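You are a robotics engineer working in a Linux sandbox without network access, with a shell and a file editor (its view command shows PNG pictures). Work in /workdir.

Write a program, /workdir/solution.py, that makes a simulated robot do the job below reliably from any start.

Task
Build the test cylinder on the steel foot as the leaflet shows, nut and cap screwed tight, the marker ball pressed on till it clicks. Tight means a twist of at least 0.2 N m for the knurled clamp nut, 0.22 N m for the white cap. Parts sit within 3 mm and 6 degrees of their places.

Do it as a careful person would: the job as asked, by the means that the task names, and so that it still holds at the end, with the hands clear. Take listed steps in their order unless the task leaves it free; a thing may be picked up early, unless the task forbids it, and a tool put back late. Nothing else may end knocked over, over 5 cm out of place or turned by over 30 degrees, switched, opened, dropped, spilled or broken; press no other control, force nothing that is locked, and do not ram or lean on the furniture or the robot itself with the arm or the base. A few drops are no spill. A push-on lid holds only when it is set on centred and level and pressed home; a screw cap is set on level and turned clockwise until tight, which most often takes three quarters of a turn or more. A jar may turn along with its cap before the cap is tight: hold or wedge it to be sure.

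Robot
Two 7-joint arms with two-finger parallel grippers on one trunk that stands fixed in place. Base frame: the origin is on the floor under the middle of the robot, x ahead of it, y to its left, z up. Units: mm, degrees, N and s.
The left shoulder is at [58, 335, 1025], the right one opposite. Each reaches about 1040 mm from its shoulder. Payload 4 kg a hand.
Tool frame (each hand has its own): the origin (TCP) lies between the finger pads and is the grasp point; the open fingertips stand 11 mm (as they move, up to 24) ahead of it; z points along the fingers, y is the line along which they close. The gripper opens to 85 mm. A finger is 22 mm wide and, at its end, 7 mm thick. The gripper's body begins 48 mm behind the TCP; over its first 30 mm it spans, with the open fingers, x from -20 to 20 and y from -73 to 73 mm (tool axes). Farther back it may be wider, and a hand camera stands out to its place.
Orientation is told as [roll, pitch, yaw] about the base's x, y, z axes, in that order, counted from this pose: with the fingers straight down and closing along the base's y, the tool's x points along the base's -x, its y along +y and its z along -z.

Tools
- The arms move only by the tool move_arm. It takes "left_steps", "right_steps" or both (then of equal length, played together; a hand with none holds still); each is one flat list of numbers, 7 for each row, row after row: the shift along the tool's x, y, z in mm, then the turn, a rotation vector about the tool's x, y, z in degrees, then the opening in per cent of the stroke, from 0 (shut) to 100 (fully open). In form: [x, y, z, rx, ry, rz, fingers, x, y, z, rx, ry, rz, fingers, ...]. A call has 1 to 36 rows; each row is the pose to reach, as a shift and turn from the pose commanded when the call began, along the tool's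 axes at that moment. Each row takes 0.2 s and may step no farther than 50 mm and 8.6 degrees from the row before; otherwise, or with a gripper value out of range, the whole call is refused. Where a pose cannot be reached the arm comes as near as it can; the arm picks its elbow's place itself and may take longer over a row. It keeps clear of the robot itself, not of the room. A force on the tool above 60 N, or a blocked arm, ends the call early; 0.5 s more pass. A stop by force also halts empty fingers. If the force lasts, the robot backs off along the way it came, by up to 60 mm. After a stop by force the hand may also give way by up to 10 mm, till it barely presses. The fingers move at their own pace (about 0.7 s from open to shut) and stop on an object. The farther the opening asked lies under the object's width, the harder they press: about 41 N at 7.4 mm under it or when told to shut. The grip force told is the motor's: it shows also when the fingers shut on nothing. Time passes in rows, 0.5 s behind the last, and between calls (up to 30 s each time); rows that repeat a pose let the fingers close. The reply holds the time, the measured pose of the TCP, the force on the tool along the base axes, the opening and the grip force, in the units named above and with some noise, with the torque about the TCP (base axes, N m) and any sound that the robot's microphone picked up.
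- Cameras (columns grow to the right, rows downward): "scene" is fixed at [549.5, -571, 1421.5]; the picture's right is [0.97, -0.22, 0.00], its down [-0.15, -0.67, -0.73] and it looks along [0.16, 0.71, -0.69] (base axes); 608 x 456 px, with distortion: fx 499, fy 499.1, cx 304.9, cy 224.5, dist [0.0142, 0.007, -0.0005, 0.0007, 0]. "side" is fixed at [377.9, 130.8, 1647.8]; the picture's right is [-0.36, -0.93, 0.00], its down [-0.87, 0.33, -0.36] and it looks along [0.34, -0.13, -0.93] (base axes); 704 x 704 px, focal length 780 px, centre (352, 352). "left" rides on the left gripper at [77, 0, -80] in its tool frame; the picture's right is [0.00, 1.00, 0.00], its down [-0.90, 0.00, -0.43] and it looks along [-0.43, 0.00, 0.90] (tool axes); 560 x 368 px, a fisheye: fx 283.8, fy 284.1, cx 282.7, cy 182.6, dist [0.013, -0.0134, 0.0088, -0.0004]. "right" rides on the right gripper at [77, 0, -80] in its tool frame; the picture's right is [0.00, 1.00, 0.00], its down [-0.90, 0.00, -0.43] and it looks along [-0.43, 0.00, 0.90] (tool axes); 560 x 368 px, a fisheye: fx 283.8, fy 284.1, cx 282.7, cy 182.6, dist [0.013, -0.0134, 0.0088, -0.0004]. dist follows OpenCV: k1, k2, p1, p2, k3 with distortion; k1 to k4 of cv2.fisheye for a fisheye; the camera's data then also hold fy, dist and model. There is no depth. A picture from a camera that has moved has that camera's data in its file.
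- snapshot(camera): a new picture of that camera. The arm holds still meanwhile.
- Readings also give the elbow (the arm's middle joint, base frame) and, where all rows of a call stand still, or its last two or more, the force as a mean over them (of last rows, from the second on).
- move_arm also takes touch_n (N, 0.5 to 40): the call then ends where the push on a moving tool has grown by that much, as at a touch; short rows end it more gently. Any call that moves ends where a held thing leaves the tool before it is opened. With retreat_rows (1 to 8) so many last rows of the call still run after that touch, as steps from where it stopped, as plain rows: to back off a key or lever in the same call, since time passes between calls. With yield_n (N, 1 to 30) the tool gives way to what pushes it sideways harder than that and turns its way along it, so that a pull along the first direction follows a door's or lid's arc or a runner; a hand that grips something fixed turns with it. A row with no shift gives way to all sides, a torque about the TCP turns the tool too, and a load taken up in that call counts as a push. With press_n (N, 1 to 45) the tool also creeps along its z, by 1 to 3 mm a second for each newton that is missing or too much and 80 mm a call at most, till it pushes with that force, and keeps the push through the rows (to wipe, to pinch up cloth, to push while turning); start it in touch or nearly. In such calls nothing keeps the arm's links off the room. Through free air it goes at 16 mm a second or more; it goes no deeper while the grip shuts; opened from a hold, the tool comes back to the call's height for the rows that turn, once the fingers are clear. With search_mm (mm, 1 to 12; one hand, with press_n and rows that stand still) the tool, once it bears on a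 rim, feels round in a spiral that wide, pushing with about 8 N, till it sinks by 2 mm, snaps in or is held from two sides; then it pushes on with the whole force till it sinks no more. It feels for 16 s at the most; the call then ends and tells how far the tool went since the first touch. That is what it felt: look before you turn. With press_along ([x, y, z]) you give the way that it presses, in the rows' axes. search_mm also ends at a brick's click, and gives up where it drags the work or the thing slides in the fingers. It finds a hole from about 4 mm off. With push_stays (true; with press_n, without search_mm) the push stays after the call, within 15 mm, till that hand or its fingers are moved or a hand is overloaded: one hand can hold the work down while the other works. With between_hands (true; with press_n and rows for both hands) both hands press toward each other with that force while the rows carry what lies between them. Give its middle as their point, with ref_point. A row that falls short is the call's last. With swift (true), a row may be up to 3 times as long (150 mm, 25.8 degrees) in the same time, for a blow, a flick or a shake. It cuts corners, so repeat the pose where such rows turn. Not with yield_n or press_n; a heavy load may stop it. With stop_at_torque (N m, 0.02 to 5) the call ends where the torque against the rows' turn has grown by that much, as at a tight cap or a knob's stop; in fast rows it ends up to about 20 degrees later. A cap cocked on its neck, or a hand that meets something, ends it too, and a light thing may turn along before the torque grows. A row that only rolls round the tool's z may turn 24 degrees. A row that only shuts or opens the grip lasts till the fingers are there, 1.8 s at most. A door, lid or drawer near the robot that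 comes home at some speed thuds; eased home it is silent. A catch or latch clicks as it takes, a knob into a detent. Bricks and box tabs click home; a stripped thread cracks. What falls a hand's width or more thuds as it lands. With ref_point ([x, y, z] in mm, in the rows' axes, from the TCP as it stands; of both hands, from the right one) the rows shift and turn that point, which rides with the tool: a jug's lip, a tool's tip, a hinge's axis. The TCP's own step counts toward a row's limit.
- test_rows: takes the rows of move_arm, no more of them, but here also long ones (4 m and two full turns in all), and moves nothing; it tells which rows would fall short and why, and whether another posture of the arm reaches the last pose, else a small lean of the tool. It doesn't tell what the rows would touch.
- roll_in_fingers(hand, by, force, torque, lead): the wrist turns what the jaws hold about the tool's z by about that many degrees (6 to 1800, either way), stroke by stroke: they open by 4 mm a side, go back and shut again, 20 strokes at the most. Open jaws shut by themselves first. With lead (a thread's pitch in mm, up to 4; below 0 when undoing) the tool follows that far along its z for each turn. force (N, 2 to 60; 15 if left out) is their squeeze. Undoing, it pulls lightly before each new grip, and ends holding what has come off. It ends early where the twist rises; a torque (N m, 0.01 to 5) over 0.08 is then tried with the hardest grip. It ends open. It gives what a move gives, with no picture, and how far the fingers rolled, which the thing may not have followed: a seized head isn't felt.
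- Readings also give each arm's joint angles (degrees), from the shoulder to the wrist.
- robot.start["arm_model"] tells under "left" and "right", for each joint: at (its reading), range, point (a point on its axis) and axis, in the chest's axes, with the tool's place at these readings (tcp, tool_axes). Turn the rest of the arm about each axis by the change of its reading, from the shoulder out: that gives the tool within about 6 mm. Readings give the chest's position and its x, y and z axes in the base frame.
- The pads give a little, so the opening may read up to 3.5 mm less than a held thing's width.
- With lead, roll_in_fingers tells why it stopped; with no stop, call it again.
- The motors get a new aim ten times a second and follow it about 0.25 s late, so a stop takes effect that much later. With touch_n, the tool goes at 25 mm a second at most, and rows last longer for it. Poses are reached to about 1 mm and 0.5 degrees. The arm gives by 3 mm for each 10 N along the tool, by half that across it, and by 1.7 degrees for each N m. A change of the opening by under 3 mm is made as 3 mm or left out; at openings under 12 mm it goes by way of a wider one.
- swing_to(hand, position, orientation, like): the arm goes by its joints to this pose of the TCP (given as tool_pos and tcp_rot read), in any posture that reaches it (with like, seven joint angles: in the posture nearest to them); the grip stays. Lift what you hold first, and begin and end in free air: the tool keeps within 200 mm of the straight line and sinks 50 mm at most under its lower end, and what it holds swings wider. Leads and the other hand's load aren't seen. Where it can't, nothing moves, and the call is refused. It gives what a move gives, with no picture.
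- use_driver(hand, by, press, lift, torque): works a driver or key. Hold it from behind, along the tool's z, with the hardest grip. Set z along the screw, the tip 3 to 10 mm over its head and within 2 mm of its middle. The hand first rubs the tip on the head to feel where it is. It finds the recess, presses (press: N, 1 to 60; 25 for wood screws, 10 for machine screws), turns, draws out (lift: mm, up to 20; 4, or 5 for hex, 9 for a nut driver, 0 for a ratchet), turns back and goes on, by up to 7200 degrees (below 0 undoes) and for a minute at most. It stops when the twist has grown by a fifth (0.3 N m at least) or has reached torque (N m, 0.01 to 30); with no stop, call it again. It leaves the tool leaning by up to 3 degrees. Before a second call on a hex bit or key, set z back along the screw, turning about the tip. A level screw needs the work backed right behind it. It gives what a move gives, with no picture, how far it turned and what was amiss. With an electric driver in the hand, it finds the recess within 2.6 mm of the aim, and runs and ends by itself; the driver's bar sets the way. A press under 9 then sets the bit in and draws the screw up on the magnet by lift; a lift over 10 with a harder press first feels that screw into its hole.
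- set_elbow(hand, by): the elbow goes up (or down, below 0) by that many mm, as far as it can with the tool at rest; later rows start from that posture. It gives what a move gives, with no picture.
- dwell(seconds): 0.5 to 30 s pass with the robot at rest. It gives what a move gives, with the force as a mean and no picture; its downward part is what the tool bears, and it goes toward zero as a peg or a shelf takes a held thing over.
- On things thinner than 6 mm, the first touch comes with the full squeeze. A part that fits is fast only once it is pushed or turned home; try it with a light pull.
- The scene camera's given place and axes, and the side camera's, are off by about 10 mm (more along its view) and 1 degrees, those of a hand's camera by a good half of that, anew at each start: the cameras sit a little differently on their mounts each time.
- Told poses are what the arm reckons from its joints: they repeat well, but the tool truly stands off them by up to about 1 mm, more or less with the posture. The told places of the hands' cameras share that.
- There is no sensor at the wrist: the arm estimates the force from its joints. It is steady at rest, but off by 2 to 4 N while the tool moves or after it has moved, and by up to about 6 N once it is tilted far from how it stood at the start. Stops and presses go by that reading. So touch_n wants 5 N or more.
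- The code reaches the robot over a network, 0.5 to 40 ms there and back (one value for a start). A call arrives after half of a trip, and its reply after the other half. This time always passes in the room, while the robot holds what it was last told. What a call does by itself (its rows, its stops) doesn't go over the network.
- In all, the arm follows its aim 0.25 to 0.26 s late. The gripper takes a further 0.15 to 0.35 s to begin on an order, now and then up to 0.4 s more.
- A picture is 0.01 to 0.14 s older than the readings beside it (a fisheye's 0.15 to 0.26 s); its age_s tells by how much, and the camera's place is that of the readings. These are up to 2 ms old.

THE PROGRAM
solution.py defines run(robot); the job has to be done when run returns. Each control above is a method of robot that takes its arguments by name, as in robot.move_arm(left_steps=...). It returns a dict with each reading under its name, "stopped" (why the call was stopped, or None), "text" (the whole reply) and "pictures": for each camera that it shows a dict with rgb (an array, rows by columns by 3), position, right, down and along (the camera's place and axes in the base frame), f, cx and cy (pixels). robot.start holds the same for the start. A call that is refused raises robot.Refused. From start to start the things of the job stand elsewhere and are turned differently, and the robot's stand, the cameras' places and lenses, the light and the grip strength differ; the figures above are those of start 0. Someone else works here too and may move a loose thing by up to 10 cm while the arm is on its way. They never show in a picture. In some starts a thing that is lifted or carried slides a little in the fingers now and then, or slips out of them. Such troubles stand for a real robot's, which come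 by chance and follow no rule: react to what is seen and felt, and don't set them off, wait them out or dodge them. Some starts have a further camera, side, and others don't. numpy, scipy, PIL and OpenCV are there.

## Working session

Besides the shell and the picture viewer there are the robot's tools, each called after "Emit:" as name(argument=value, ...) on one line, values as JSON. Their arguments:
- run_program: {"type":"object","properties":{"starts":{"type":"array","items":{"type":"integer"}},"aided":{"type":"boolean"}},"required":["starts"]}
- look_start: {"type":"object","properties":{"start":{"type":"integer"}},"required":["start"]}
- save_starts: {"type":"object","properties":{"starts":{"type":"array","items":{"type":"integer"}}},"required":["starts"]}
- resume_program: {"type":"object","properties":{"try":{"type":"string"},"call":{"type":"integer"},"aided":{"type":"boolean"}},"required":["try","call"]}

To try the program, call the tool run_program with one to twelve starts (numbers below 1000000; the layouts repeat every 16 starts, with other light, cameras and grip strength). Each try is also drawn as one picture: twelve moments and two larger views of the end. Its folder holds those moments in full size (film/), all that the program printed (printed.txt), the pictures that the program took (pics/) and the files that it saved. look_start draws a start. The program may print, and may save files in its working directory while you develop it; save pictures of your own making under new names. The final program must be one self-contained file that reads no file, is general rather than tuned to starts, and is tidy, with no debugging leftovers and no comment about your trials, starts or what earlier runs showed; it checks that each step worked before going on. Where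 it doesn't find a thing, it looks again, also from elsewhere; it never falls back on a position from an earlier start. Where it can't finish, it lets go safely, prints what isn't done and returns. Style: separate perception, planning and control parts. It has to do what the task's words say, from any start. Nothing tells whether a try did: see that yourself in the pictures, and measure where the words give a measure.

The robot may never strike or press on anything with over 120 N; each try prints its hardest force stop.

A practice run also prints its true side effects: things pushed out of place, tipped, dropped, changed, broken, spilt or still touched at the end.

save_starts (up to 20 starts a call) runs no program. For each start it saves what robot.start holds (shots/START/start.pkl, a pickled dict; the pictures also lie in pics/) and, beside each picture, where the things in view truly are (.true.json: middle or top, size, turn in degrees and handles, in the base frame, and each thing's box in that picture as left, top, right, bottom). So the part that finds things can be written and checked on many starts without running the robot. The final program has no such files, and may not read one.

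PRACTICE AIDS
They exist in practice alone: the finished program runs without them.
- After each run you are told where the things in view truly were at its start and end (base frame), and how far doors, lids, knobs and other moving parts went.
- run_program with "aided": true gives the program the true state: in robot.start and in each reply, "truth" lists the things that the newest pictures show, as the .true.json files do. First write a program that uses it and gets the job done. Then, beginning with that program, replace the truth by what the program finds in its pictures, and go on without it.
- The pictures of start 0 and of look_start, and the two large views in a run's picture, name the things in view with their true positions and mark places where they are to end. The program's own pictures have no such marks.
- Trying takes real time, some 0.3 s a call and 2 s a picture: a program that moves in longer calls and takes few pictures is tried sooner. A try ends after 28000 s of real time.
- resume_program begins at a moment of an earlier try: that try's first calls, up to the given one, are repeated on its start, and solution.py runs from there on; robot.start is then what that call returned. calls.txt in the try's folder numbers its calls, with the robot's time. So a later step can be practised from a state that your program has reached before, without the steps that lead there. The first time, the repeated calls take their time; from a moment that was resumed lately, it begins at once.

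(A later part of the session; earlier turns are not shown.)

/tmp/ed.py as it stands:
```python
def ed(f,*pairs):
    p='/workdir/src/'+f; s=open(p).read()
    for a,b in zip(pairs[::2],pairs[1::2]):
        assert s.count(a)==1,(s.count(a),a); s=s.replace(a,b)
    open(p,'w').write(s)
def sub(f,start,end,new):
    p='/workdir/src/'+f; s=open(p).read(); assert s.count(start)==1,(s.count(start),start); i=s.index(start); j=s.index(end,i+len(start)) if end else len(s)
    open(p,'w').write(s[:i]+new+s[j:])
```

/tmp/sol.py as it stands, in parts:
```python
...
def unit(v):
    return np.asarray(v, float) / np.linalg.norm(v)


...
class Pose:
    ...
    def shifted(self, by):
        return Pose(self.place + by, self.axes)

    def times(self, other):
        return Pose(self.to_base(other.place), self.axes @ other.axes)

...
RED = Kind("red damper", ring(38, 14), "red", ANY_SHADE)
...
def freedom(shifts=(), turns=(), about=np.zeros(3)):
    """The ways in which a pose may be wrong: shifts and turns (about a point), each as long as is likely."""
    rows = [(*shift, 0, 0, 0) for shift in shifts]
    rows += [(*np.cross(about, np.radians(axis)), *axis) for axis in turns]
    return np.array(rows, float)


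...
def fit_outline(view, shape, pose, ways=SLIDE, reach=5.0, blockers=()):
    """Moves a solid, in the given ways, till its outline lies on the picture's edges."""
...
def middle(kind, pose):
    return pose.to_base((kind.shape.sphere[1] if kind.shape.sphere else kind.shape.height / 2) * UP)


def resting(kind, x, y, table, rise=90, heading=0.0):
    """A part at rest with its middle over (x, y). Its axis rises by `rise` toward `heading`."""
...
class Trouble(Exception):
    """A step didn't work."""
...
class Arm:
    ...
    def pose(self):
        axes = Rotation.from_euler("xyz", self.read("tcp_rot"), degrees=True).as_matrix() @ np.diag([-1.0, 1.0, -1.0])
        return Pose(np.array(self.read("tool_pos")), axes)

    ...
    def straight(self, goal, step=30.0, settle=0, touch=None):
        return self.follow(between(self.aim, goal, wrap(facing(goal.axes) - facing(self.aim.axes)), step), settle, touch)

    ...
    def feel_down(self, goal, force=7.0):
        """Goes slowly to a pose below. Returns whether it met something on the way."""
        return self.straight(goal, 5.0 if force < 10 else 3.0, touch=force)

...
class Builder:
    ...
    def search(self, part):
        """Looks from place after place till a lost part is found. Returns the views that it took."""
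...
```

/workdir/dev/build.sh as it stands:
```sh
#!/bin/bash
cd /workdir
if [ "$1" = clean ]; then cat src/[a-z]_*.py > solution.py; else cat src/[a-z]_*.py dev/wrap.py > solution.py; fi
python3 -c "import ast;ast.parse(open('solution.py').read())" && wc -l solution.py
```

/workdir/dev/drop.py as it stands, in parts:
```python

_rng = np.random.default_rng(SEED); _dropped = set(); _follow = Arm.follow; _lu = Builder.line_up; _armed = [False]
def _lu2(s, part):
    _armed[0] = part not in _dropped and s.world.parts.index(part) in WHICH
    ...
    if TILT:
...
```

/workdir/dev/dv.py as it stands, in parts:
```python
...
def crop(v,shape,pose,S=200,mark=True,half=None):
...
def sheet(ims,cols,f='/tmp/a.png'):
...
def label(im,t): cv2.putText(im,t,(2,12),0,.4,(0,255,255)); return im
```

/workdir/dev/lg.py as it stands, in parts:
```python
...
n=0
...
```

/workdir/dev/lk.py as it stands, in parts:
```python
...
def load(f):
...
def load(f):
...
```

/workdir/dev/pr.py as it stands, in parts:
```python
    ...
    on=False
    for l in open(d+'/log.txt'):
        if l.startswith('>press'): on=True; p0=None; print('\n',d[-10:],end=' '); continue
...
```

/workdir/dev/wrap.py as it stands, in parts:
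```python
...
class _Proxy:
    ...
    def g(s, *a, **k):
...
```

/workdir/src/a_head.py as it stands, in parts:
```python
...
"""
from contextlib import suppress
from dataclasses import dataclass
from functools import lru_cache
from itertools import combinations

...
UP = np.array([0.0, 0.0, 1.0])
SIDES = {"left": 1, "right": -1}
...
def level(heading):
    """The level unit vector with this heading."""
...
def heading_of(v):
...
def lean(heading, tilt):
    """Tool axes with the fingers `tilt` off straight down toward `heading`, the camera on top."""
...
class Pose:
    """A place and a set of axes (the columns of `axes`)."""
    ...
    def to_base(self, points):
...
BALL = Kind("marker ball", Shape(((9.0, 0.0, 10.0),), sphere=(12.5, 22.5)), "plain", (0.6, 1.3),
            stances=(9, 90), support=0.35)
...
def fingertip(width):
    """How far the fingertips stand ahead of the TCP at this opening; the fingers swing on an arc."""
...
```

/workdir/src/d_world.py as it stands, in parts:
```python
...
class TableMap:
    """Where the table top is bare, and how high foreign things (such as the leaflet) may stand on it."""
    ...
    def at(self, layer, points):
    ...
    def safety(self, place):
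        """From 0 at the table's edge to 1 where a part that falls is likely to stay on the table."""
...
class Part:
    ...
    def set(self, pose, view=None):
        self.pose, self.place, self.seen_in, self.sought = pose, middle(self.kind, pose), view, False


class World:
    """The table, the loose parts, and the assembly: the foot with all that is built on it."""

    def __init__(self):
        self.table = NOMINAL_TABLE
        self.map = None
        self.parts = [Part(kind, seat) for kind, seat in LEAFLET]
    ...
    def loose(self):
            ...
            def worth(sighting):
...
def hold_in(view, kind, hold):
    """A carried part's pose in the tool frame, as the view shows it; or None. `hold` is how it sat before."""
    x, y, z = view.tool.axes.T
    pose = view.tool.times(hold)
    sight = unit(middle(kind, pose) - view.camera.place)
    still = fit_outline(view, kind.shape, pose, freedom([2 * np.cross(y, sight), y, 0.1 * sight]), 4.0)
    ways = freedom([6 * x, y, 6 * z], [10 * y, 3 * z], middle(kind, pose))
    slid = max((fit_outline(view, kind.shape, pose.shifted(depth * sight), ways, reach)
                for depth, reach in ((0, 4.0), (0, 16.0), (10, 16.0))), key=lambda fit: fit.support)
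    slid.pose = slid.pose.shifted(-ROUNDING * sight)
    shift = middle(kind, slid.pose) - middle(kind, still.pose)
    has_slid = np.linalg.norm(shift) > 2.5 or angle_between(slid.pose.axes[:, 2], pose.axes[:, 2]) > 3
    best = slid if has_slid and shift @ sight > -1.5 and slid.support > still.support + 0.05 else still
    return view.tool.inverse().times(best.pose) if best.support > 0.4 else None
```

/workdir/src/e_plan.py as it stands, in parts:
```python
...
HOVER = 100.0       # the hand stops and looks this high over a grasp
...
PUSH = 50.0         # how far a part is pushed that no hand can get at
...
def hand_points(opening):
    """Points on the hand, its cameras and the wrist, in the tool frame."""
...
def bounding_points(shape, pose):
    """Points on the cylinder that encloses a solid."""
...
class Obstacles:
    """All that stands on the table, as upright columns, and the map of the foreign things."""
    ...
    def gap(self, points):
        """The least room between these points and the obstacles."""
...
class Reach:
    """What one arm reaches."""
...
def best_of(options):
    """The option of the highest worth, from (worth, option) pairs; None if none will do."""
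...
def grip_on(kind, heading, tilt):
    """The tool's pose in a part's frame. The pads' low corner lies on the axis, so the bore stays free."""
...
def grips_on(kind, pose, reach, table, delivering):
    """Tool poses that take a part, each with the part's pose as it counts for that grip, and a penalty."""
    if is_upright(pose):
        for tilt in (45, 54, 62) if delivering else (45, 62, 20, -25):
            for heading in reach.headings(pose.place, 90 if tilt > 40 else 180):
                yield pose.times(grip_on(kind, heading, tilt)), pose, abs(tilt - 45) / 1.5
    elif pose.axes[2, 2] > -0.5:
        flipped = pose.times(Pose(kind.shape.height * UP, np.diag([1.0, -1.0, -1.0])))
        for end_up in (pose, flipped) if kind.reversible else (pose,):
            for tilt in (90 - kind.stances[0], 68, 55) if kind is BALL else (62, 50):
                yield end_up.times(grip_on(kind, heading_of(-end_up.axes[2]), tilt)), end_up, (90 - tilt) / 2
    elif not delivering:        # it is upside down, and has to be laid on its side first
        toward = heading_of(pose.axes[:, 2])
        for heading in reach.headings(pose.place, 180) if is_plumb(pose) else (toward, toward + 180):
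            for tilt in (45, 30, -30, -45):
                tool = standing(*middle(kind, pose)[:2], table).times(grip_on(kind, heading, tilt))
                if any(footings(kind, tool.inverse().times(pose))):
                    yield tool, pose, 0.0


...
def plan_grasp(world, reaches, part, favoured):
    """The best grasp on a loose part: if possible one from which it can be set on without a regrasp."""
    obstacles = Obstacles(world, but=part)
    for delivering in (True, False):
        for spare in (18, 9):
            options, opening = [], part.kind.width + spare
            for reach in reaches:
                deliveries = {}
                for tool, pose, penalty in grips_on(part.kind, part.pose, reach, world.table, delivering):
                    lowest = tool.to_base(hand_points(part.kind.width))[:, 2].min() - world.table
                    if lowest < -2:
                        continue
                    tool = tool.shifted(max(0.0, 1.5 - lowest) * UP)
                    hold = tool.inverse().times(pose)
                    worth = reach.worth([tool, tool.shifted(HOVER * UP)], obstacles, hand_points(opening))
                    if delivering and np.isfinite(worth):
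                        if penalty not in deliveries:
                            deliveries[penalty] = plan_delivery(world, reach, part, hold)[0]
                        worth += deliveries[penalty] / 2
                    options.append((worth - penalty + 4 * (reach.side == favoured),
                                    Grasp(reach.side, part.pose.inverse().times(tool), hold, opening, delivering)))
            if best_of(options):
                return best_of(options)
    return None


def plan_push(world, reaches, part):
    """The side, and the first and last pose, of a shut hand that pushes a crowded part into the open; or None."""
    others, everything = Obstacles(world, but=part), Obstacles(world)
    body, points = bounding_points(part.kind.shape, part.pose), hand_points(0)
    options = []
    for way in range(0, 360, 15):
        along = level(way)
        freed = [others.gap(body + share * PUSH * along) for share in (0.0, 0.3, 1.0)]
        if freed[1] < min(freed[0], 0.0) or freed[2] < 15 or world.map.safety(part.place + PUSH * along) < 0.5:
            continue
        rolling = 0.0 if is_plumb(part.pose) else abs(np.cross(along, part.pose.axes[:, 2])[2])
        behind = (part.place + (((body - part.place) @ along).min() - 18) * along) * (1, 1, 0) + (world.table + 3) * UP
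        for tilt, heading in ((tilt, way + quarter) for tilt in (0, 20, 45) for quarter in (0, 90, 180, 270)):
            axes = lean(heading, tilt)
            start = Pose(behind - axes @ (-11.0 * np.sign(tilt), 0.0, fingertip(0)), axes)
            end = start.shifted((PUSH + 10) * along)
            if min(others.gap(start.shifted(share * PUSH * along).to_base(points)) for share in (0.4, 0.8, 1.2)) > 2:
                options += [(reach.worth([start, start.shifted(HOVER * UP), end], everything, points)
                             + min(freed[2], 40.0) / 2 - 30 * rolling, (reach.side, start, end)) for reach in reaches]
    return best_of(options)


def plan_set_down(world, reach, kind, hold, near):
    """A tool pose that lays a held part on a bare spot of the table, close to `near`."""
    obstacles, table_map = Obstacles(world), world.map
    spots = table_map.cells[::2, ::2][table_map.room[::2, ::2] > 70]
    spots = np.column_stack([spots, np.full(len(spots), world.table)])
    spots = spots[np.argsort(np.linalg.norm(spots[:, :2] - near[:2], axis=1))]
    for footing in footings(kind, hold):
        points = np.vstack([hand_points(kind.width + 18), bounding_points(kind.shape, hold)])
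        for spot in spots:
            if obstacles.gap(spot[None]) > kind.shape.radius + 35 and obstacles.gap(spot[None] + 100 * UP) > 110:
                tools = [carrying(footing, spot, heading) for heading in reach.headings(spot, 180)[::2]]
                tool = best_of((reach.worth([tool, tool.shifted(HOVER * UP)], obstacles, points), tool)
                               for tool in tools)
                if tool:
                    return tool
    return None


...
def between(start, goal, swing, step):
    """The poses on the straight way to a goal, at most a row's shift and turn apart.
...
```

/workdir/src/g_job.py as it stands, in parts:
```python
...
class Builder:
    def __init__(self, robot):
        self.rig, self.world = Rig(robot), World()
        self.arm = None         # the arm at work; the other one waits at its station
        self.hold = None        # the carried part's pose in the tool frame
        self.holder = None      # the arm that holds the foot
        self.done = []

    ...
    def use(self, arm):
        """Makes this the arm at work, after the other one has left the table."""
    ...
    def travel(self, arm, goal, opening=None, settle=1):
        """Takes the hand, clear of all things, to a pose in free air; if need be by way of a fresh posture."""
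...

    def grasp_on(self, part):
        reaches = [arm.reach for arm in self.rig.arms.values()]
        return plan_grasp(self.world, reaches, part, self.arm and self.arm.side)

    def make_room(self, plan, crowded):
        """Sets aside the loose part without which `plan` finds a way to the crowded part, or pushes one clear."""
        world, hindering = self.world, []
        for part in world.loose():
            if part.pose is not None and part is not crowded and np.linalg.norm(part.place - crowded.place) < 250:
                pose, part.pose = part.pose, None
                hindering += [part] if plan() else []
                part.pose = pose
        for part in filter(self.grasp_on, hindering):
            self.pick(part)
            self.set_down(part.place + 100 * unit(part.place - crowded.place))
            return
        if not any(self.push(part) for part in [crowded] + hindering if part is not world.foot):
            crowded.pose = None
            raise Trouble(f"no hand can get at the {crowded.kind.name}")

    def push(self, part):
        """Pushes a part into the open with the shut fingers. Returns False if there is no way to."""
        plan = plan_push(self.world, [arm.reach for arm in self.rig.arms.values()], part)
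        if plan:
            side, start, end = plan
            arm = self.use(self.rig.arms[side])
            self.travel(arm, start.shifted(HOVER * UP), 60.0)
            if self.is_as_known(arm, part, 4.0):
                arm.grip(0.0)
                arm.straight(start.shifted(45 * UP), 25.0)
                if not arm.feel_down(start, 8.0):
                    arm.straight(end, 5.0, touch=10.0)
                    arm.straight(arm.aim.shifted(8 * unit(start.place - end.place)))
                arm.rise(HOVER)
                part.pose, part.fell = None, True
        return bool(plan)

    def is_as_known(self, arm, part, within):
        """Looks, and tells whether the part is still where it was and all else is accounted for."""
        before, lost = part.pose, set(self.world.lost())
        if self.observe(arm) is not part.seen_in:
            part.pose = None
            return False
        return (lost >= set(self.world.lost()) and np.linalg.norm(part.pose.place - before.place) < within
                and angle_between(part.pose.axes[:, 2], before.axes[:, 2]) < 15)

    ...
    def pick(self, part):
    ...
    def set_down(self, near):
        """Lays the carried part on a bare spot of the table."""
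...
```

View /workdir/runs/018_start4/film.png

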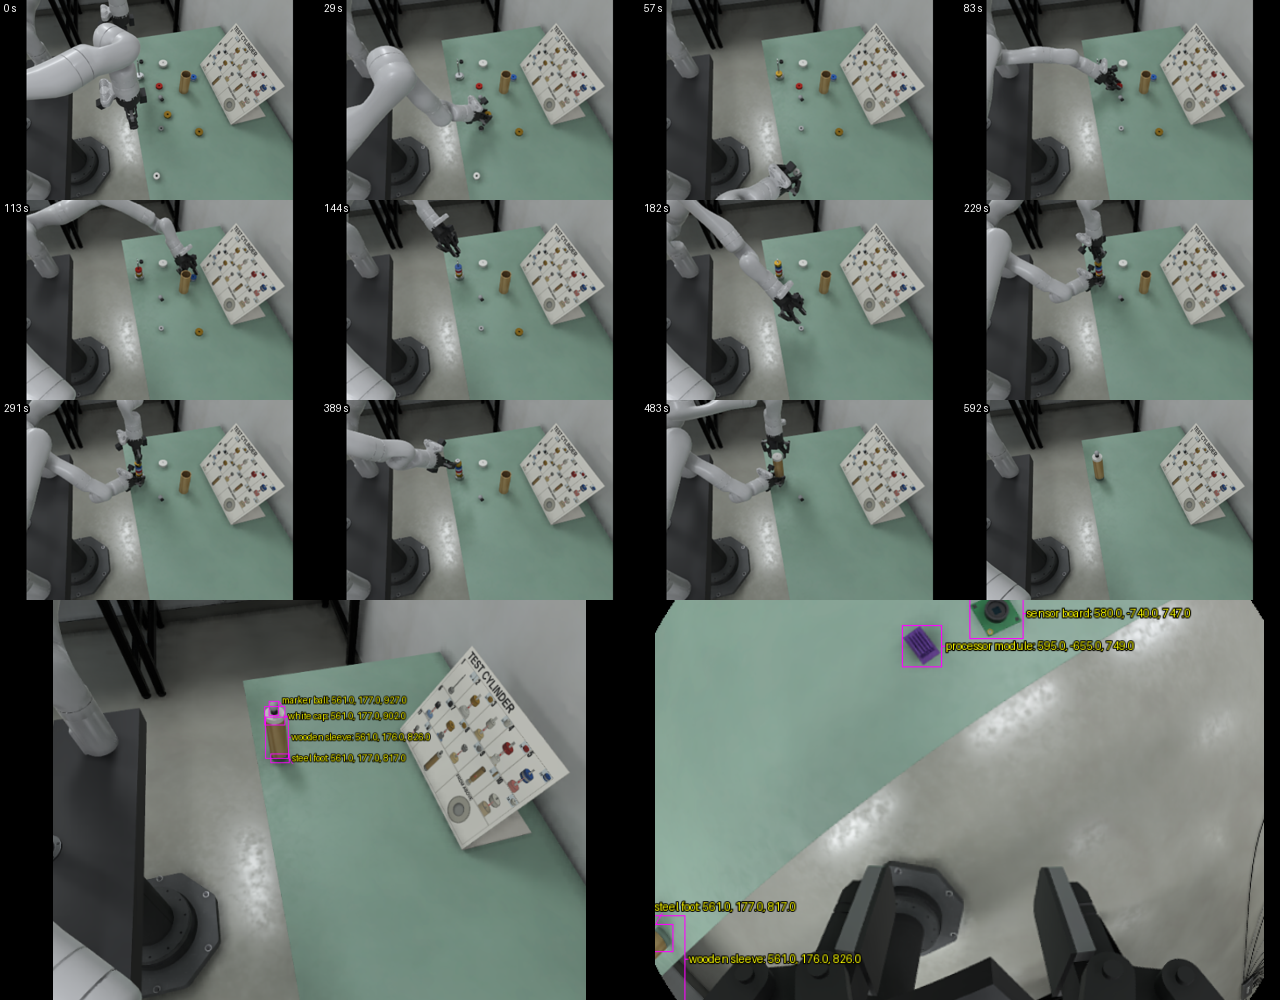

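```bash
cd /workdir; python3 dev/lg.py 019_start13 131 141 p | cut -c1-200; echo; python3 dev/lg.py 019_start14 134 140 p| cut -c1-200; echo; python3 dev/lg.py 018_start0 143 147 pw| cut -c1-200; echo; python3 dev/lg.py 018_start4 63 71 pwg| cut -c1-200; python3 dev/lg.py 018_start4 245 256 pwg| cut -c1-200
cat > /tmp/t4.py <<'E'
import sys; sys.path.insert(0,'/workdir/dev')
from lk import *
ims=[]
for d in sorted(glob.glob('/workdir/runs/01[4589]_start*'),key=lambda d:int(d.split('start')[1])):
    f=sorted(glob.glob(d+'/film/*'))
    if not ims: print([x.split('/')[-1] for x in f])
    im=cv2.imread(f[-1]) 
    ims.append(im.shape)
print(ims[:2])
v,w,h,T=load('018_start4/look067'); a=crop(v,RED.shape,v.tool.times(h),300); b=crop(v,RED.shape,v.tool.times(h),300,False)
v,w,h,T=load('018_start4/look070'); c=crop(v,RED.shape,v.tool.times(h),300); d=crop(v,RED.shape,v.tool.times(h),300,False)
sheet([a,b,c,d],4)
E
python3 /tmp/t4.py
```

```text
#131sobserve 0.0s steel:[561.1 80.9 816.4] err[-0.9 -1.1 -0.6]
find_on_foot 0.0s over seat -1.7 [561.1 80.4 855.7] err[-0.9 -0.6 -1.3]
>let_go
>mount knurled clamp nut
>pick knurled clamp nut
>approach knurled clamp nut
>grasp_on knurled clamp nut
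>outline_of left
#132 t=179.2 | l p[800.9,103.2,867.4]
#133sobserve 0.0s knurled:[809.4 103. 747.4] err[-0.6 -1. 0.4]
#134 t=180.6 | l p[800.3,105.3,802.3]
#135sobserve 0.0s knurled:LOST
#136 t=181.7 | l p[800.8,105.5,865.8]
>outline_of left
#137 t=183.5 | l p[751.9,120.6,975.4]
#138sobserve 0.2s steel:[559.8 80.4 816.4] err[-2.2 -1.6 -0.6] knurled:[760.6 51.8 747.4] err[-0.4 -2.2 0.4] MOVED wooden:[748.8 -111.2 807.9] err[-0.2 -4.2 -0.1] MOVED
>grasp_on knurled clamp nut
>outline_of left
#139 t=185.8 | l p[752.5,55.1,866.0]
#140sobserve 0.0s knurled:[760.6 53.5 747.4] err[-0.4 -0.5 0.4]
#141 t=187.2 | l p[752.5,57.1,802.4]

#134sobserve 0.0s knurled:[539.4 78.3 747.4] err[0.4 -0.7 0.4]
#135 t=176.9 | l p[533.0,86.0,802.1]
#136sobserve 0.1s knurled:LOST
#137 t=178.2 | l p[533.5,86.2,866.6]
>outline_of left
#138 t=180.1 | l p[486.4,106.2,974.9]
#139sobserve 0.2s steel:[632.9 444.5 816.4] err[-0.1 -0.5 -0.6] knurled:[527.2 7.2 747.4] err[-0.8 -0.8 0.4] MOVED
>grasp_on knurled clamp nut
>outline_of left
#140 t=182.6 | l p[519.7,12.7,866.3]

#143shold_in d[0.1 0.7 0.1] a0.0 [607.2 54. 920.8] err[0.2 -2. 0.8]
observe 0.0s steel:[647.3 146.4 816.7] err[-0.7 -1.6 -0.3]
#144 t=180.9 | r p[639.8,140.8,940.3] w25.6
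#145 t=182.3 | r p[639.5,140.2,928.4] w25.6
#146shold_in d[-2.9 0.3 2.4] a0.9 [647.3 145.2 905.1] err[0.3 -2.8 -3.9]
>lower knurled clamp nut
#147 t=183.1 | r p[638.9,140.5,928.9] w25.6

#63 t=83.0 | r p[647.3,87.2,766.5] w37.2 g31.4
#64 t=84.0 | r p[647.0,87.1,826.8] w37.2 g31.9
>line_up red damper
>carry
>outline_of right
>outline_of right
#65 t=86.4 | r p[571.0,67.8,827.0] w37.2 g31.3
>outline_of right
#66 t=87.9 | r p[571.1,67.4,939.7] w37.2 g31.6
#67shold_in NONE
observe 0.0s steel:[560. 177.3 817.2] err[-0. 0.3 0.2]
#68 t=90.2 | r p[556.1,171.5,938.7] w37.2 g31.7
#69 t=92.1 | r p[554.1,172.2,927.8] w37.2 g32.1
#70shold_in NONE
>lower red damper
#71 t=92.8 | r p[553.9,171.3,927.8] w37.2 g32.0
#245 t=424.2 {8.0} | r p[710.3,237.0,770.8] w70.8 g0.1
#246 t=426.0 | r p[710.2,236.6,771.1] w52.1 g31.7
#247 t=426.9 | r p[710.4,236.1,830.2] w52.1 g31.5
>line_up white cap
>carry
>outline_of right
>outline_of right
#248 t=429.7 | r p[570.4,66.1,945.1] w50.8 g30.2
#249shold_in d[-4.9 -0.5 5.2] a3.1 [575.3 71.1 922.6] err[-0.7 0.1 -1.4]
observe 0.0s steel:[561.2 175.1 817.2] err[0.2 -1.9 0.2]
#250 t=431.6 | r p[556.8,171.7,952.4] w32.8 g1.8 STOP<stopped in row 5 (right hand): the held thing left the tool>
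#251 t=432.7 | r p[556.7,171.6,952.3] w0.0 g22.5
<line_up TROUBLE the part slipped from the right hand
>note_fall
#252 t=434.2 | r p[556.7,171.6,952.4] w68.5 g0.1
>outline_of right
>inspect white cap
>outline_of right
#253 t=435.5 | r p[507.8,121.9,962.6] w68.5 g0.0
#254sobserve 0.0s steel:[560.1 176.4 817.2] err[-0.9 -0.6 0.2]
find_on_foot 0.0s over seat 1.4 [560.4 176.8 904. ] err[-0.6 -0.2 -1. ]
>tighten white cap
>hold_foot right
>outline_of right
#255 t=437.6 | r p[530.4,146.2,963.4] w65.1 g0.0
#256sobserve 0.0s steel:[560.4 175.6 817.2] err[-0.6 -1.4 0.2]
['00_0s.png', '01_27s.png', '02_52s.png', '03_78s.png', '04_102s.png', '05_127s.png', '06_170s.png', '07_213s.png', '08_273s.png', '09_351s.png', '10_437s.png', '11_553s.png']
[(400, 640, 3), (400, 640, 3)]
```

View /tmp/a.png

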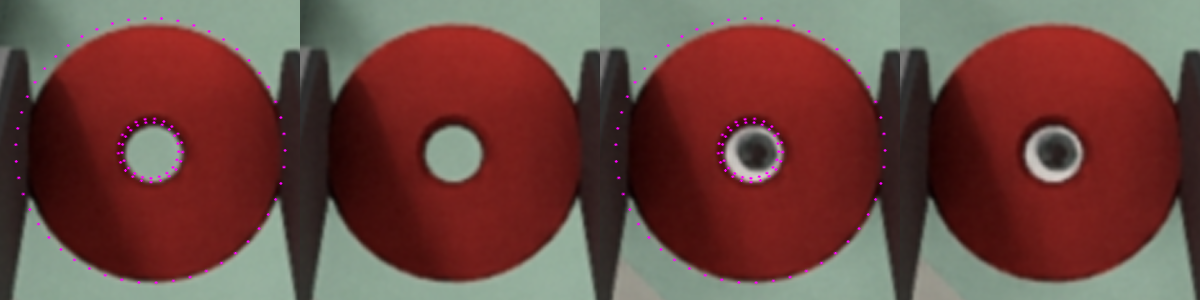

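```bash
cd /workdir; cat > /tmp/t5.py <<'E'
import sys; sys.path.insert(0,'/workdir/dev')
from lk import *
from collections import defaultdict
D=defaultdict(list); H=[]
for f in sorted(glob.glob('/workdir/runs/01[589]_start*/look*.pkl')):
    L=pickle.load(open(f,'rb'))
    if not L['carried']: continue
    v,w,h,T=load(f[14:-4]); k=w.carried.kind; H.append((f[14:-4],v,k,h))
    x,y,z=v.tool.axes.T; pose=v.tool.times(h); sight=unit(middle(k,pose)-v.camera.place)
    D[k.name].append([fit_outline(v,k.shape,pose.shifted(d*sight),freedom([2*np.cross(y,sight),y,0.1*sight]),4.0).support for d in (-1,0,1,2,3,4,5,6,7)])
for k,a in D.items():
    a=np.array(a); print('%-18s'%k,len(a),'med',np.median(a,0),'p10',np.percentile(a,10,0))
E
python3 /tmp/t5.py
```

```text
brass weight       48 med [0.87 0.94 0.96 0.95 0.9  0.77 0.68 0.62 0.56] p10 [0.58 0.84 0.87 0.87 0.73 0.63 0.57 0.51 0.46]
white spacer       24 med [0.87 0.87 0.87 0.88 0.86 0.83 0.81 0.83 0.75] p10 [0.73 0.76 0.75 0.79 0.75 0.7  0.63 0.65 0.66]
red damper         24 med [0.8  0.94 0.94 0.94 0.93 0.82 0.67 0.62 0.56] p10 [0.58 0.7  0.86 0.85 0.79 0.57 0.55 0.53 0.47]
blue logger        24 med [0.93 0.97 0.98 0.97 0.95 0.76 0.65 0.62 0.58] p10 [0.67 0.92 0.93 0.94 0.77 0.66 0.47 0.49 0.47]
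black spacer       24 med [0.83 0.85 0.85 0.85 0.84 0.84 0.69 0.63 0.6 ] p10 [0.66 0.8  0.82 0.82 0.79 0.68 0.6  0.51 0.54]
knurled clamp nut  24 med [0.7  0.74 0.77 0.79 0.79 0.75 0.74 0.72 0.67] p10 [0.65 0.68 0.72 0.71 0.69 0.69 0.65 0.65 0.62]
wooden sleeve      24 med [0.82 0.93 0.89 0.69 0.53 0.49 0.5  0.53 0.51] p10 [0.73 0.81 0.84 0.59 0.47 0.4  0.45 0.47 0.45]
white cap          23 med [0.64 0.85 0.88 0.86 0.71 0.71 0.68 0.65 0.62] p10 [0.52 0.68 0.81 0.78 0.64 0.62 0.61 0.57 0.48]
marker ball        26 med [0.71 0.65 0.61 0.58 0.57 0.53 0.53 0.52 0.5 ] p10 [0.64 0.56 0.47 0.47 0.48 0.44 0.42 0.43 0.39]
```

```bash
cd /workdir; cat > /tmp/t6.py <<'E'
import sys; sys.path.insert(0,'/workdir/dev')
from lk import *
for f in ('018_start4/look067','018_start4/look070'):
    v,w,h,T=load(f); k=w.carried.kind
    x,y,z=v.tool.axes.T; pose=v.tool.times(h); sight=unit(middle(k,pose)-v.camera.place)
    print(middle(k,pose),[t['centre'] for t in T if t['name']==k.name])
    print([round(fit_outline(v,k.shape,pose.shifted(d*sight),freedom([2*np.cross(y,sight),y,0.1*sight]),4.0).support,2) for d in range(0,12)])
    ways = freedom([6 * x, y, 6 * z], [10 * y, 3 * z], middle(k, pose))
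    for depth, reach in ((0, 4.0), (0, 16.0), (10, 16.0),(5,8),(5,16)):
        r=fit_outline(v, k.shape, pose.shifted(depth * sight), ways, reach); print(depth,reach,round(r.support,2),round(r.seen,2),middle(k,r.pose)-middle(k,pose))
E
python3 /tmp/t6.py; python3 dev/lg.py 018_start4 57 64 pwg | cut -c1-200
```

```text
[576.59  73.04 920.84] [[577.0, 73.0, 918.0]]
[0.39, 0.54, 0.78, 0.8, 0.83, 0.7, 0.64, 0.55, 0.44, 0.48, 0.66, 0.58]
0 4.0 0.87 0.83 [ 0.03 -0.83 -3.21]
0 16.0 0.87 0.83 [ 0.03 -0.83 -3.21]
10 16.0 0.68 0.86 [-0.05 -0.86 -8.85]
5 8 0.87 0.83 [ 0.05 -0.79 -3.21]
5 16 0.87 0.83 [ 0.05 -0.79 -3.21]
[559.63 177.79 908.94] [[560.0, 178.0, 906.0]]
[0.39, 0.53, 0.79, 0.83, 0.86, 0.72, 0.64, 0.58, 0.53, 0.52, 0.65, 0.53]
0 4.0 0.86 0.83 [ 0.03 -0.83 -3.13]
0 16.0 0.86 0.83 [ 0.03 -0.83 -3.13]
10 16.0 0.71 0.84 [-0.11 -0.85 -8.33]
5 8 0.86 0.83 [ 0.04 -0.81 -3.15]
5 16 0.86 0.83 [ 0.04 -0.81 -3.15]
#57sobserve 0.0s steel:[560.4 177.2 817.2] err[0.4 0.2 0.2]
find_on_foot 0.1s over seat -0.6 [560.2 177.3 791. ] err[0.2 -0.7 0. ]
>let_go
>mount red damper
>pick red damper
>approach red damper
>grasp_on red damper
>outline_of right
#58 t=77.7 | r p[647.8,87.1,866.4] w56.5 g0.1
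#59sobserve 0.0s red:[654.7 85.5 747.7] err[-1.3 -0.5 0.7]
#60 t=79.1 | r p[646.8,86.8,802.1] w56.5 g0.1
#61sobserve 0.0s red:[655.1 85.5 747.7] err[-0.9 -0.5 0.7]
#62 t=81.2 {8.0} | r p[647.2,87.2,766.4] w56.5 g0.1
#63 t=83.0 | r p[647.3,87.2,766.5] w37.2 g31.4
#64 t=84.0 | r p[647.0,87.1,826.8] w37.2 g31.9
>line_up red damper
>carry
>outline_of right
>outline_of right
```

```bash
cd /workdir; cat > /tmp/e.py <<'E'
import sys; sys.path.insert(0,'/workdir/dev')
from ed import *
ed('d_world.py','''    best = slid if has_slid and shift @ sight > -1.5 and slid.support > still.support + 0.05 else still
''','''    best = slid if shift @ sight > -1.5 and slid.support > still.support + (0.05 if has_slid else 0.3) else still
''')
E
python3 /tmp/e.py; cat > /tmp/t7.py <<'E'
import sys; sys.path.insert(0,'/workdir/dev')
from lk import *
ims=[]
for d in sorted(glob.glob('/workdir/runs/01[4589]_start*'),key=lambda d:int(d.split('start')[1])):
    best=None
    for f in [d+'/look017.pkl',d+'/look018.pkl']:
        im=pickle.load(open(f,'rb'))['pic']['rgb']; g=im.astype(int)
        m=((g.min(-1)>np.percentile(g.min(-1),60))&(g[...,0]>=g[...,1]-6)).astype(np.uint8); m[230:]=0
        m=cv2.morphologyEx(m,cv2.MORPH_CLOSE,np.ones((5,5),np.uint8))
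        e=cv2.Canny(im,60,160); e[220:]=0; den=cv2.blur(e.astype(np.float32),(151,121)); y,x=np.unravel_index(den.argmax(),den.shape)
        if best is None or den.max()>best[0]: best=den.max(),im,x,y
    _,im,x,y=best; x=np.clip(x,130,430); ims.append(label(cv2.resize(im[0:190,x-130:x+130,::-1],None,fx=1.5,fy=1.5,interpolation=cv2.INTER_CUBIC),d.split('start')[1]))
sheet(ims,4)
E
python3 /tmp/t7.py
```

```text
(no output)
```

View /tmp/a.png

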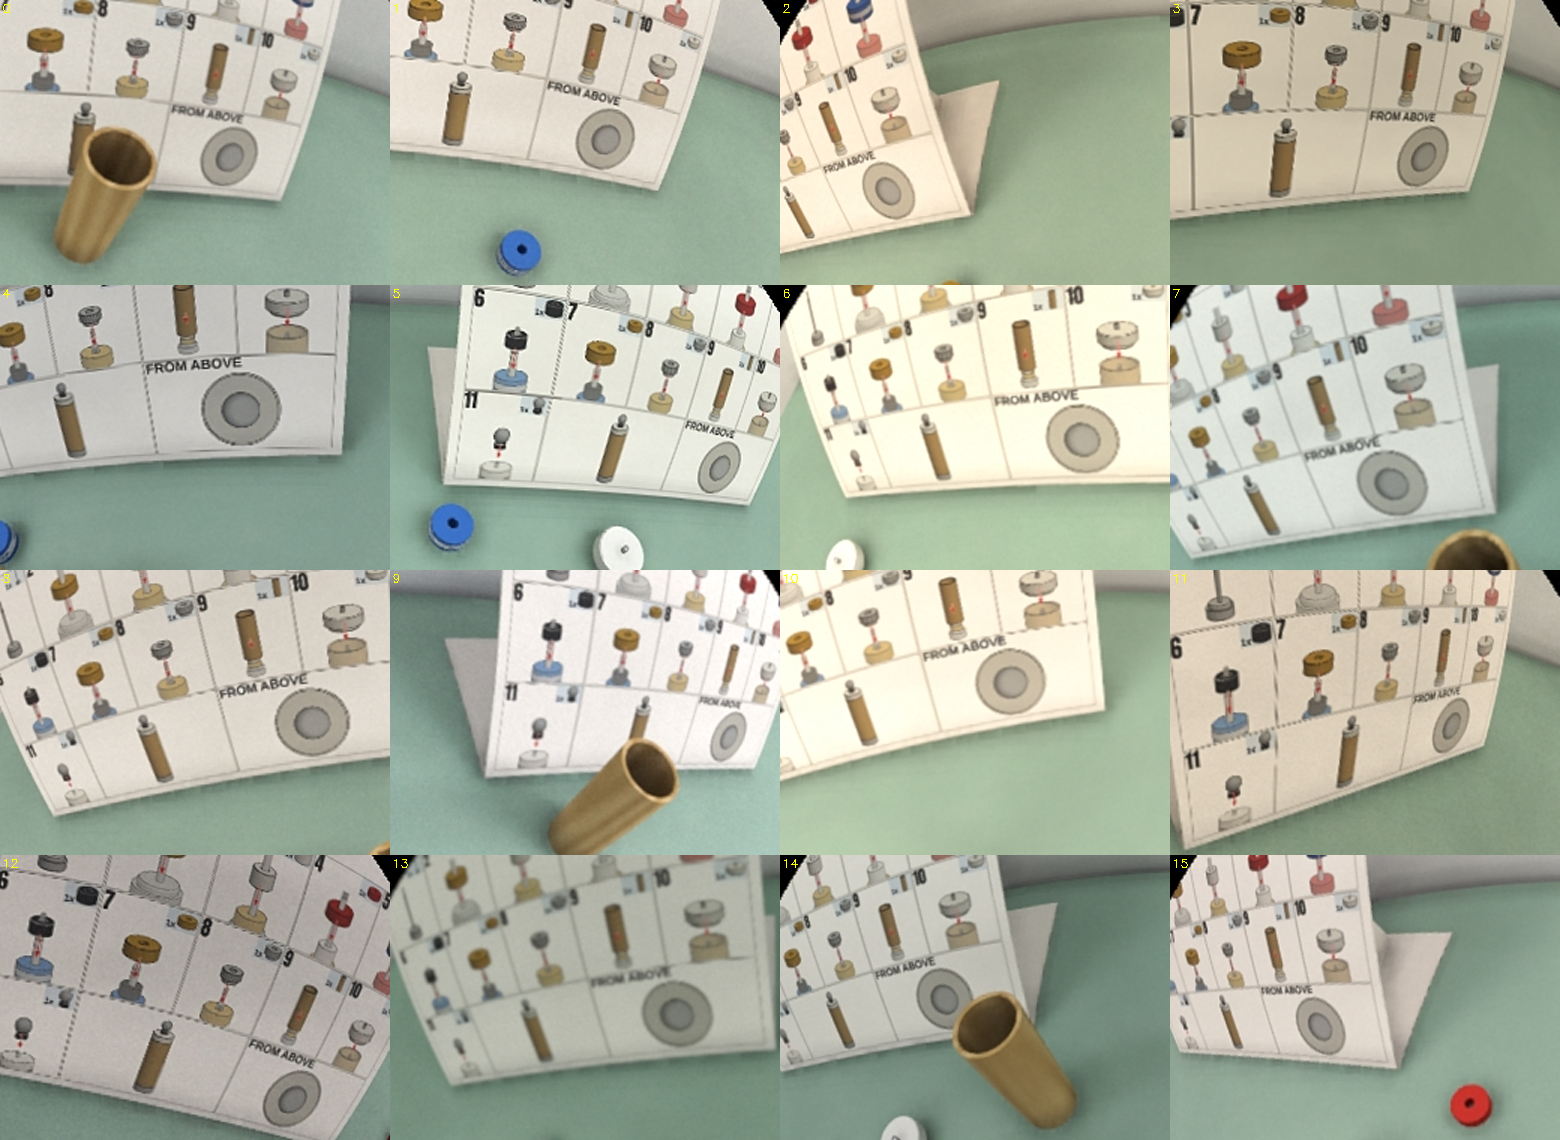

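```bash
cd /workdir; python3 dev/res.py 018_start0 8 "SEED=1; TILT=30; WHICH=[8,9,10]" dev/drop.py
```

```text
resume 018_start0 call 209
```

Emit:
resume_program(try="018_start0", call=209, aided=true)

```text
start 0: the program ran to its end; ended at 800 s after 262 calls; force stops 0; side effects: none; picture: runs/020_start0/film.png
truly, at the start (base frame, mm): steel foot middle [648.0, 148.0, 817.0], turned 130.0 degrees; brass weight middle [729.0, 7.0, 747.0], turned -65.0 degrees; white spacer middle [660.0, 62.0, 750.0], turned 167.0 degrees; red damper middle [757.0, 97.0, 747.0], turned -140.0 degrees; blue logger middle [631.0, -37.0, 750.0], turned -18.0 degrees; black spacer middle [595.0, 46.0, 747.0], turned -153.0 degrees; brass weight middle [743.0, -109.0, 747.0], turned -175.0 degrees; wooden sleeve middle [885.0, 80.0, 808.0], turned -164.0 degrees; knurled clamp nut middle [670.0, -102.0, 747.0], turned -149.0 degrees; white cap middle [681.0, 273.0, 755.0], turned 77.0 degrees; marker ball middle [655.0, -231.0, 752.0], turned -47.0 degrees
truly, at the end (base frame, mm): steel foot middle [649.0, 147.0, 817.0], turned 129.0 degrees; brass weight middle [649.0, 148.0, 857.0], turned -57.0 degrees; white spacer middle [648.0, 147.0, 791.0], turned 179.0 degrees; red damper middle [648.0, 147.0, 808.0], turned -134.0 degrees; blue logger middle [649.0, 147.0, 825.0], turned -9.0 degrees; black spacer middle [649.0, 147.0, 842.0], turned -153.0 degrees; brass weight middle [648.0, 147.0, 773.0], turned -155.0 degrees; wooden sleeve middle [649.0, 147.0, 826.0], turned -159.0 degrees; knurled clamp nut middle [649.0, 147.0, 872.0], turned -163.0 degrees; white cap middle [649.0, 147.0, 902.0], turned 10.0 degrees; marker ball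 middle [649.0, 147.0, 927.0], turned -21.0 degrees; processor module middle [595.0, -605.0, 749.0], turned -90.0 degrees; sensor board middle [580.0, -690.0, 747.0], turned -96.0 degrees
wooden sleeve: the part slipped from the left hand
wooden sleeve: it doesn't stay where it was seen
marker ball: the part slipped from the right hand
The test cylinder is built.
```

```bash
cd /workdir; cat > dev/sp2.py <<'E'
"""sp2.py run [word]: the story of a run in short"""
import sys,re,glob
d=glob.glob('/workdir/runs/'+sys.argv[1])[0]; word=sys.argv[2] if len(sys.argv)>2 else ''; a,b=(int(sys.argv[3]),int(sys.argv[4])) if len(sys.argv)>3 else (0,9999)
n=0; out=[]
for l in open(d+'/log.txt'):
    m=re.match(r'  #(\d+)',l)
    if m: n=int(m[1])
    if not a<=n<=b: continue
    l=re.sub(r'\[ +','[',re.sub(' +',' ',l.strip()))
    if l.startswith(('>mount','>pick','>set_down','>push','>make_room','>line_up','>tighten','DROP')): out.append(f'\n#{n}'+l if l.startswith(('>pick','DROP')) else l.split()[0])
    if 'TROUBLE' in l: out.append(f'#{n}'+l.split('TROUBLE')[1]) if not out[-1].endswith(l.split('TROUBLE')[1]) else 0
    if 'STOP<' in l and 'as was' not in l: out.append(f'#{n} '+re.search(r'STOP<([^;>]*)',l)[1][-50:])
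    if l.startswith('observe') and word:
        m=re.search(word+r':(LOST|\[[^\]]*\](?: err\[[^\]]*\])?)',l); out.append(f'{n}:'+(m[1] if m else '-'))
print(' '.join(out))
E
python3 dev/sp2.py 020_start0 wooden 0 110; python3 dev/sp2.py 020_start0 white 100 200;  python3 dev/sp2.py 020_start0 marker 200 300
```

```text
>mount 
#0>pick wooden sleeve 3:[884.4 78.9 808.2] err[-0.6 -1.1 0.2] 5:[884.3 79.5 808.2] err[-0.7 -0.5 0.2] >line_up 
#9DROP wooden sleeve 5 #11 the part slipped from the left hand >mount 
#11>pick wooden sleeve 13:[816. 75.4 766.2] err[-3. 1.4 0.2] >make_room >push 16:[818.7 72.3 766.2] err[-0.3 -1.7 0.2] >make_room >push 18:- 26:[832. 111.8 766.2] err[0. -1.2 0.2] >make_room >push 28:- 36:[840.6 138.8 766.2] err[0.6 -2.2 0.2] >make_room >push 39:- 47:[825.7 89.2 766.2] err[-1.3 -1.8 0.2] >make_room >push 50:- 58:[835.4 113.5 766.2] err[0.4 -1.5 0.2] >make_room >push 60:- 68:[841.1 135.7 766.2] err[0.1 -1.3 0.2] >make_room >push 70:- 78:[846. 157.2 766.2] err[0. -1.8 0.2] >make_room >push 81:- #87 it doesn't stay where it was seen >mount 
#87>pick wooden sleeve 89:[834.9 113.5 766.2] err[-1.1 -1.5 0.2] >make_room >push 92:- 100:[841.3 137.1 766.2] err[0.3 -2.9 0.2] >make_room >push 102:- 110:[846.2 163.1 766.2] err[0.2 -0.9 0.2] >make_room >push
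100:- >make_room >push 102:- 110:- >make_room >push 112:- 120:- 123:- 125:- 127:- >line_up 133:- 142:- >mount 
#142>pick white cap 144:[679.7 272.5 755.2] err[-1.3 -0.5 0.2] 146:[680.2 272.6 755.2] err[-0.8 -0.4 0.2] >line_up 155:- 164:- >tighten 167:- 174:-
#201 he twist at the wrist rose to the torque asked for 214:- >mount 
#214>pick marker ball 216:[654.6 -232.7 751.9] err[-0.4 -1.7 -0.1] 218:[654.4 -232.6 751.9] err[-0.6 -1.6 -0.1] 220:[655.9 -233. 751.9] err[0.9 -2. -0.1] >line_up 
#224DROP marker ball 4 #226 the part slipped from the right hand >mount 
#226>pick marker ball 228:[651.1 -227.5 757.7] err[1.1 -1.5 0.7] 230:[650.3 -227.9 757.7] err[0.3 -1.9 0.7] 232:[650.3 -227.7 757.7] err[0.3 -1.7 0.7] 234:[649.5 -228. 757.7] err[-0.5 -2. 0.7] >line_up 240:- 261:-
```

```bash
cd /workdir; cat > /tmp/e.py <<'E'
import sys; sys.path.insert(0,'/workdir/dev')
from ed import *
ed('a_head.py','from contextlib import suppress','from contextlib import contextmanager, suppress','import combinations','import combinations, product')
ed('d_world.py','''middle(self.kind, pose), view, False
''','''middle(self.kind, pose), view, False

    @contextmanager
    def supposed_at(self, pose):
        """Lets plans be made as if the part lay in another pose or, with None, wasn't there."""
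        known, self.pose = self.pose, pose
        yield
        self.pose = known
''')
ed('e_plan.py','''        for end_up in (pose, flipped) if kind.reversible else (pose,):
            for tilt in (90 - kind.stances[0], 68, 55) if kind is BALL else (62, 50):
                yield end_up.times(grip_on(kind, heading_of(-end_up.axes[2]), tilt)), end_up, (90 - tilt) / 2
''','''        ends = (pose, flipped) if kind.reversible else (pose,)
        tilts = (90 - kind.stances[0], 68, 55) if kind is BALL else (62, 50)
        for end_up, tilt, roll in product(ends, tilts, (0, 14, -14, 28, -28)):
            grip = grip_on(kind, heading_of(-end_up.axes[2]) + roll, tilt)
            yield end_up.times(grip), end_up, (90 - tilt + abs(roll)) / 2
''','''                    lowest = tool.to_base(hand_points(part.kind.width))[:, 2].min() - world.table
                    if lowest < -2:
''','''                    lowest = tool.to_base(shutting)[:, 2].min() - world.table
                    if lowest < -2:
''','''            options, opening = [], part.kind.width + spare
''','''            options, opening = [], part.kind.width + spare
            shutting = np.vstack([hand_points(opening), hand_points(part.kind.width)])
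''')
sub('e_plan.py','def plan_push(','def plan_set_down','''def plan_push(world, reaches, part, purpose):
    """The side, and the first and last pose, of a shut hand that pushes a part aside; or None.

    Best is a push after which `purpose` finds a plan; next comes one into the open and toward the robot.
    """
    others, everything = Obstacles(world, but=part), Obstacles(world)
    body, points = bounding_points(part.kind.shape, part.pose), hand_points(0)
    options = []
    for way in range(0, 360, 15):
        along = level(way)
        before, under_way, after = (others.gap(body + share * PUSH * along) for share in (0.0, 0.3, 1.0))
        if under_way < min(before, 0.0) or after < 15 or world.map.safety(part.place + PUSH * along) < 0.5:
            continue
        rolling = abs(np.cross(along, part.pose.axes[:, 2])[2])
        with part.supposed_at(part.pose.shifted(PUSH * along)):
            gain = 60 * bool(purpose()) + min(after, 40.0) / 2 - 20 * along[0] - 30 * rolling
        behind = part.place + (((body - part.place) @ along).min() - 18) * along
        for tilt, quarter in product((0, 20, 45), (0, 90, 180, 270)):
            axes = lean(way + quarter, tilt)
            tips = axes @ (-11.0 * np.sign(tilt), 0.0, fingertip(0))
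            start = Pose(np.array([*behind[:2], world.table + 3]) - tips, axes)
            end = start.shifted((PUSH + 10) * along)
            if min(others.gap(tool.to_base(points)) for tool in between(start, end, 0.0, 20.0)) > 2:
                options += [(gain + reach.worth([start, start.shifted(HOVER * UP), end], everything, points),
                             (reach.side, start, end)) for reach in reaches]
    return best_of(options)


''')
sub('g_job.py','    def grasp_on(self, part):','    def is_as_known','''    def grasp_on(self, part):
        return plan_grasp(self.world, self.reaches, part, self.arm and self.arm.side)

    def make_room(self, plan, crowded):
        """Sets aside the loose part without which `plan` finds a way to the crowded part, or else pushes."""
        world, hindering = self.world, []
        for part in world.loose():
            if part.pose is not None and part is not crowded and np.linalg.norm(part.place - crowded.place) < 250:
                with part.supposed_at(None):
                    hindering += [part] if plan() else []
        movable = next(filter(self.grasp_on, hindering), None)
        if movable:
            self.pick(movable)
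            self.set_down(movable.place + 100 * unit(movable.place - crowded.place))
        elif not any(self.push(part, plan) for part in [crowded] + hindering if part is not world.foot):
            crowded.pose = None
            raise Trouble(f"no hand can get at the {crowded.kind.name}")

    def push(self, part, purpose):
        """Pushes a part aside with the shut fingers. Returns False if there is no way to."""
        plan = plan_push(self.world, self.reaches, part, purpose)
        if plan:
            side, start, end = plan
            arm = self.use(self.rig.arms[side])
            self.travel(arm, start.shifted(HOVER * UP), 70.0)
            if self.is_as_known(arm, part, 6.0):
                arm.grip(0.0)
                arm.straight(start.shifted(55 * UP), 25.0)
                if not arm.feel_down(start, 8.0):
                    arm.straight(end, 5.0, touch=10.0)
                    arm.straight(arm.aim.shifted(8 * unit(start.place - end.place)))
                arm.rise(HOVER)
                part.pose, part.fell = None, True
        return bool(plan)

''')
ed('g_job.py','''        self.arm = None         # the arm at work''','''        self.reaches = [arm.reach for arm in self.rig.arms.values()]
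        self.arm = None         # the arm at work''')
E
python3 /tmp/e.py; cat > /tmp/t8.py <<'E'
import sys; sys.path.insert(0,'/workdir/dev')
from lk import *
import time
S=pickle.load(open(glob.glob('/workdir/runs/018_start0/state*_8.pkl')[0],'rb'))
mp=TableMap.__new__(TableMap); vars(mp).update(S['map'])
R=[Reach(h,np.array([58,s*335,1025.])) for h,s in SIDES.items()]
v,w,h,T=load('020_start0/look016'); w.map=mp; p=w.parts[8]; print(p.place,p.pose.axes[:,2])
t=time.time(); g=plan_grasp(w,R,p,None); print(g and (g.side,g.delivers,p.pose.times(g.grip).axes[:,2]),time.time()-t)
t=time.time(); g=plan_push(w,R,p,lambda:plan_grasp(w,R,p,None)); print(g and (g[0],g[2].place-g[1].place),time.time()-t)
# coverage of grasps on fallen parts
rng=np.random.default_rng(0)
for i,rise in ((8,0),(9,0),(9,-71),(7,39),(7,0),(7,-90),(10,9),(6,0),(5,0)):
    v,w,h,T=load('020_start0/look016'); w.map=mp; p=w.parts[i]; w.built={q:z for q,z in w.built.items() if w.parts.index(q)<i}
    w.built.update({q:q.seat for q in w.parts[1:i]})
    for q in w.parts[i+1:]: q.pose=None
    res=[]; t=time.time(); bad=[]
    while len(res)<60:
        x,y=rng.uniform(530,880),rng.uniform(-400,400)
        if mp.at(mp.room,np.array([x,y]))<30 or np.hypot(x-648,y-148)<35+p.kind.shape.radius+p.kind.shape.height/2: continue
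        hd=rng.uniform(0,360); p.set(resting(p.kind,x,y,w.table,rise,hd)); g=plan_grasp(w,R,p,None); res.append(0 if not g else 2 if g.delivers else 1)
        if not g: bad.append((int(x),int(y),int(hd)))
    print(p.kind.name,rise,np.bincount(res,minlength=3),'%.2fs'%((time.time()-t)/60),bad[:6])
E
python3 /tmp/t8.py
```

```text
[816.05  75.39 766.21] [-0.95  0.3   0.  ]
('right', True, array([ 0.57,  0.25, -0.78])) 0.10351347923278809
('right', array([-30.  ,  51.96,   0.  ])) 5.4291486740112305
wooden sleeve 0 [ 2  0 58] 0.24s [(816, 101, 345), (737, 278, 52)]
white cap 0 [19  0 41] 0.08s [(740, 369, 26), (835, -22, 328), (798, 332, 45), (812, -8, 355), (759, 330, 23), (790, 281, 50)]
white cap -71 [12 48  0] 0.01s [(764, 24, 302), (731, 50, 337), (843, -361, 71), (752, 231, 218), (753, 140, 200), (721, 89, 219)]
knurled clamp nut 39 [ 5  0 55] 0.10s [(843, -32, 271), (570, 135, 2), (786, 20, 167), (873, -57, 301), (872, -64, 355)]
knurled clamp nut 0 [30  0 30] 0.03s [(849, 219, 70), (633, 76, 128), (787, 73, 74), (743, -388, 40), (586, -117, 4), (855, -208, 97)]
knurled clamp nut -90 [ 0 60  0] 0.19s []
marker ball 9 [19  0 41] 0.05s [(875, 161, 326), (835, 368, 12), (873, 205, 213), (847, 162, 74), (868, -126, 296), (845, 243, 116)]
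brass weight 0 [ 1  0 59] 0.09s [(868, -348, 273)]
black spacer 0 [ 6  0 54] 0.03s [(770, 137, 256), (870, 58, 120), (688, 106, 2), (815, -21, 264), (850, -305, 80), (850, -276, 61)]
```

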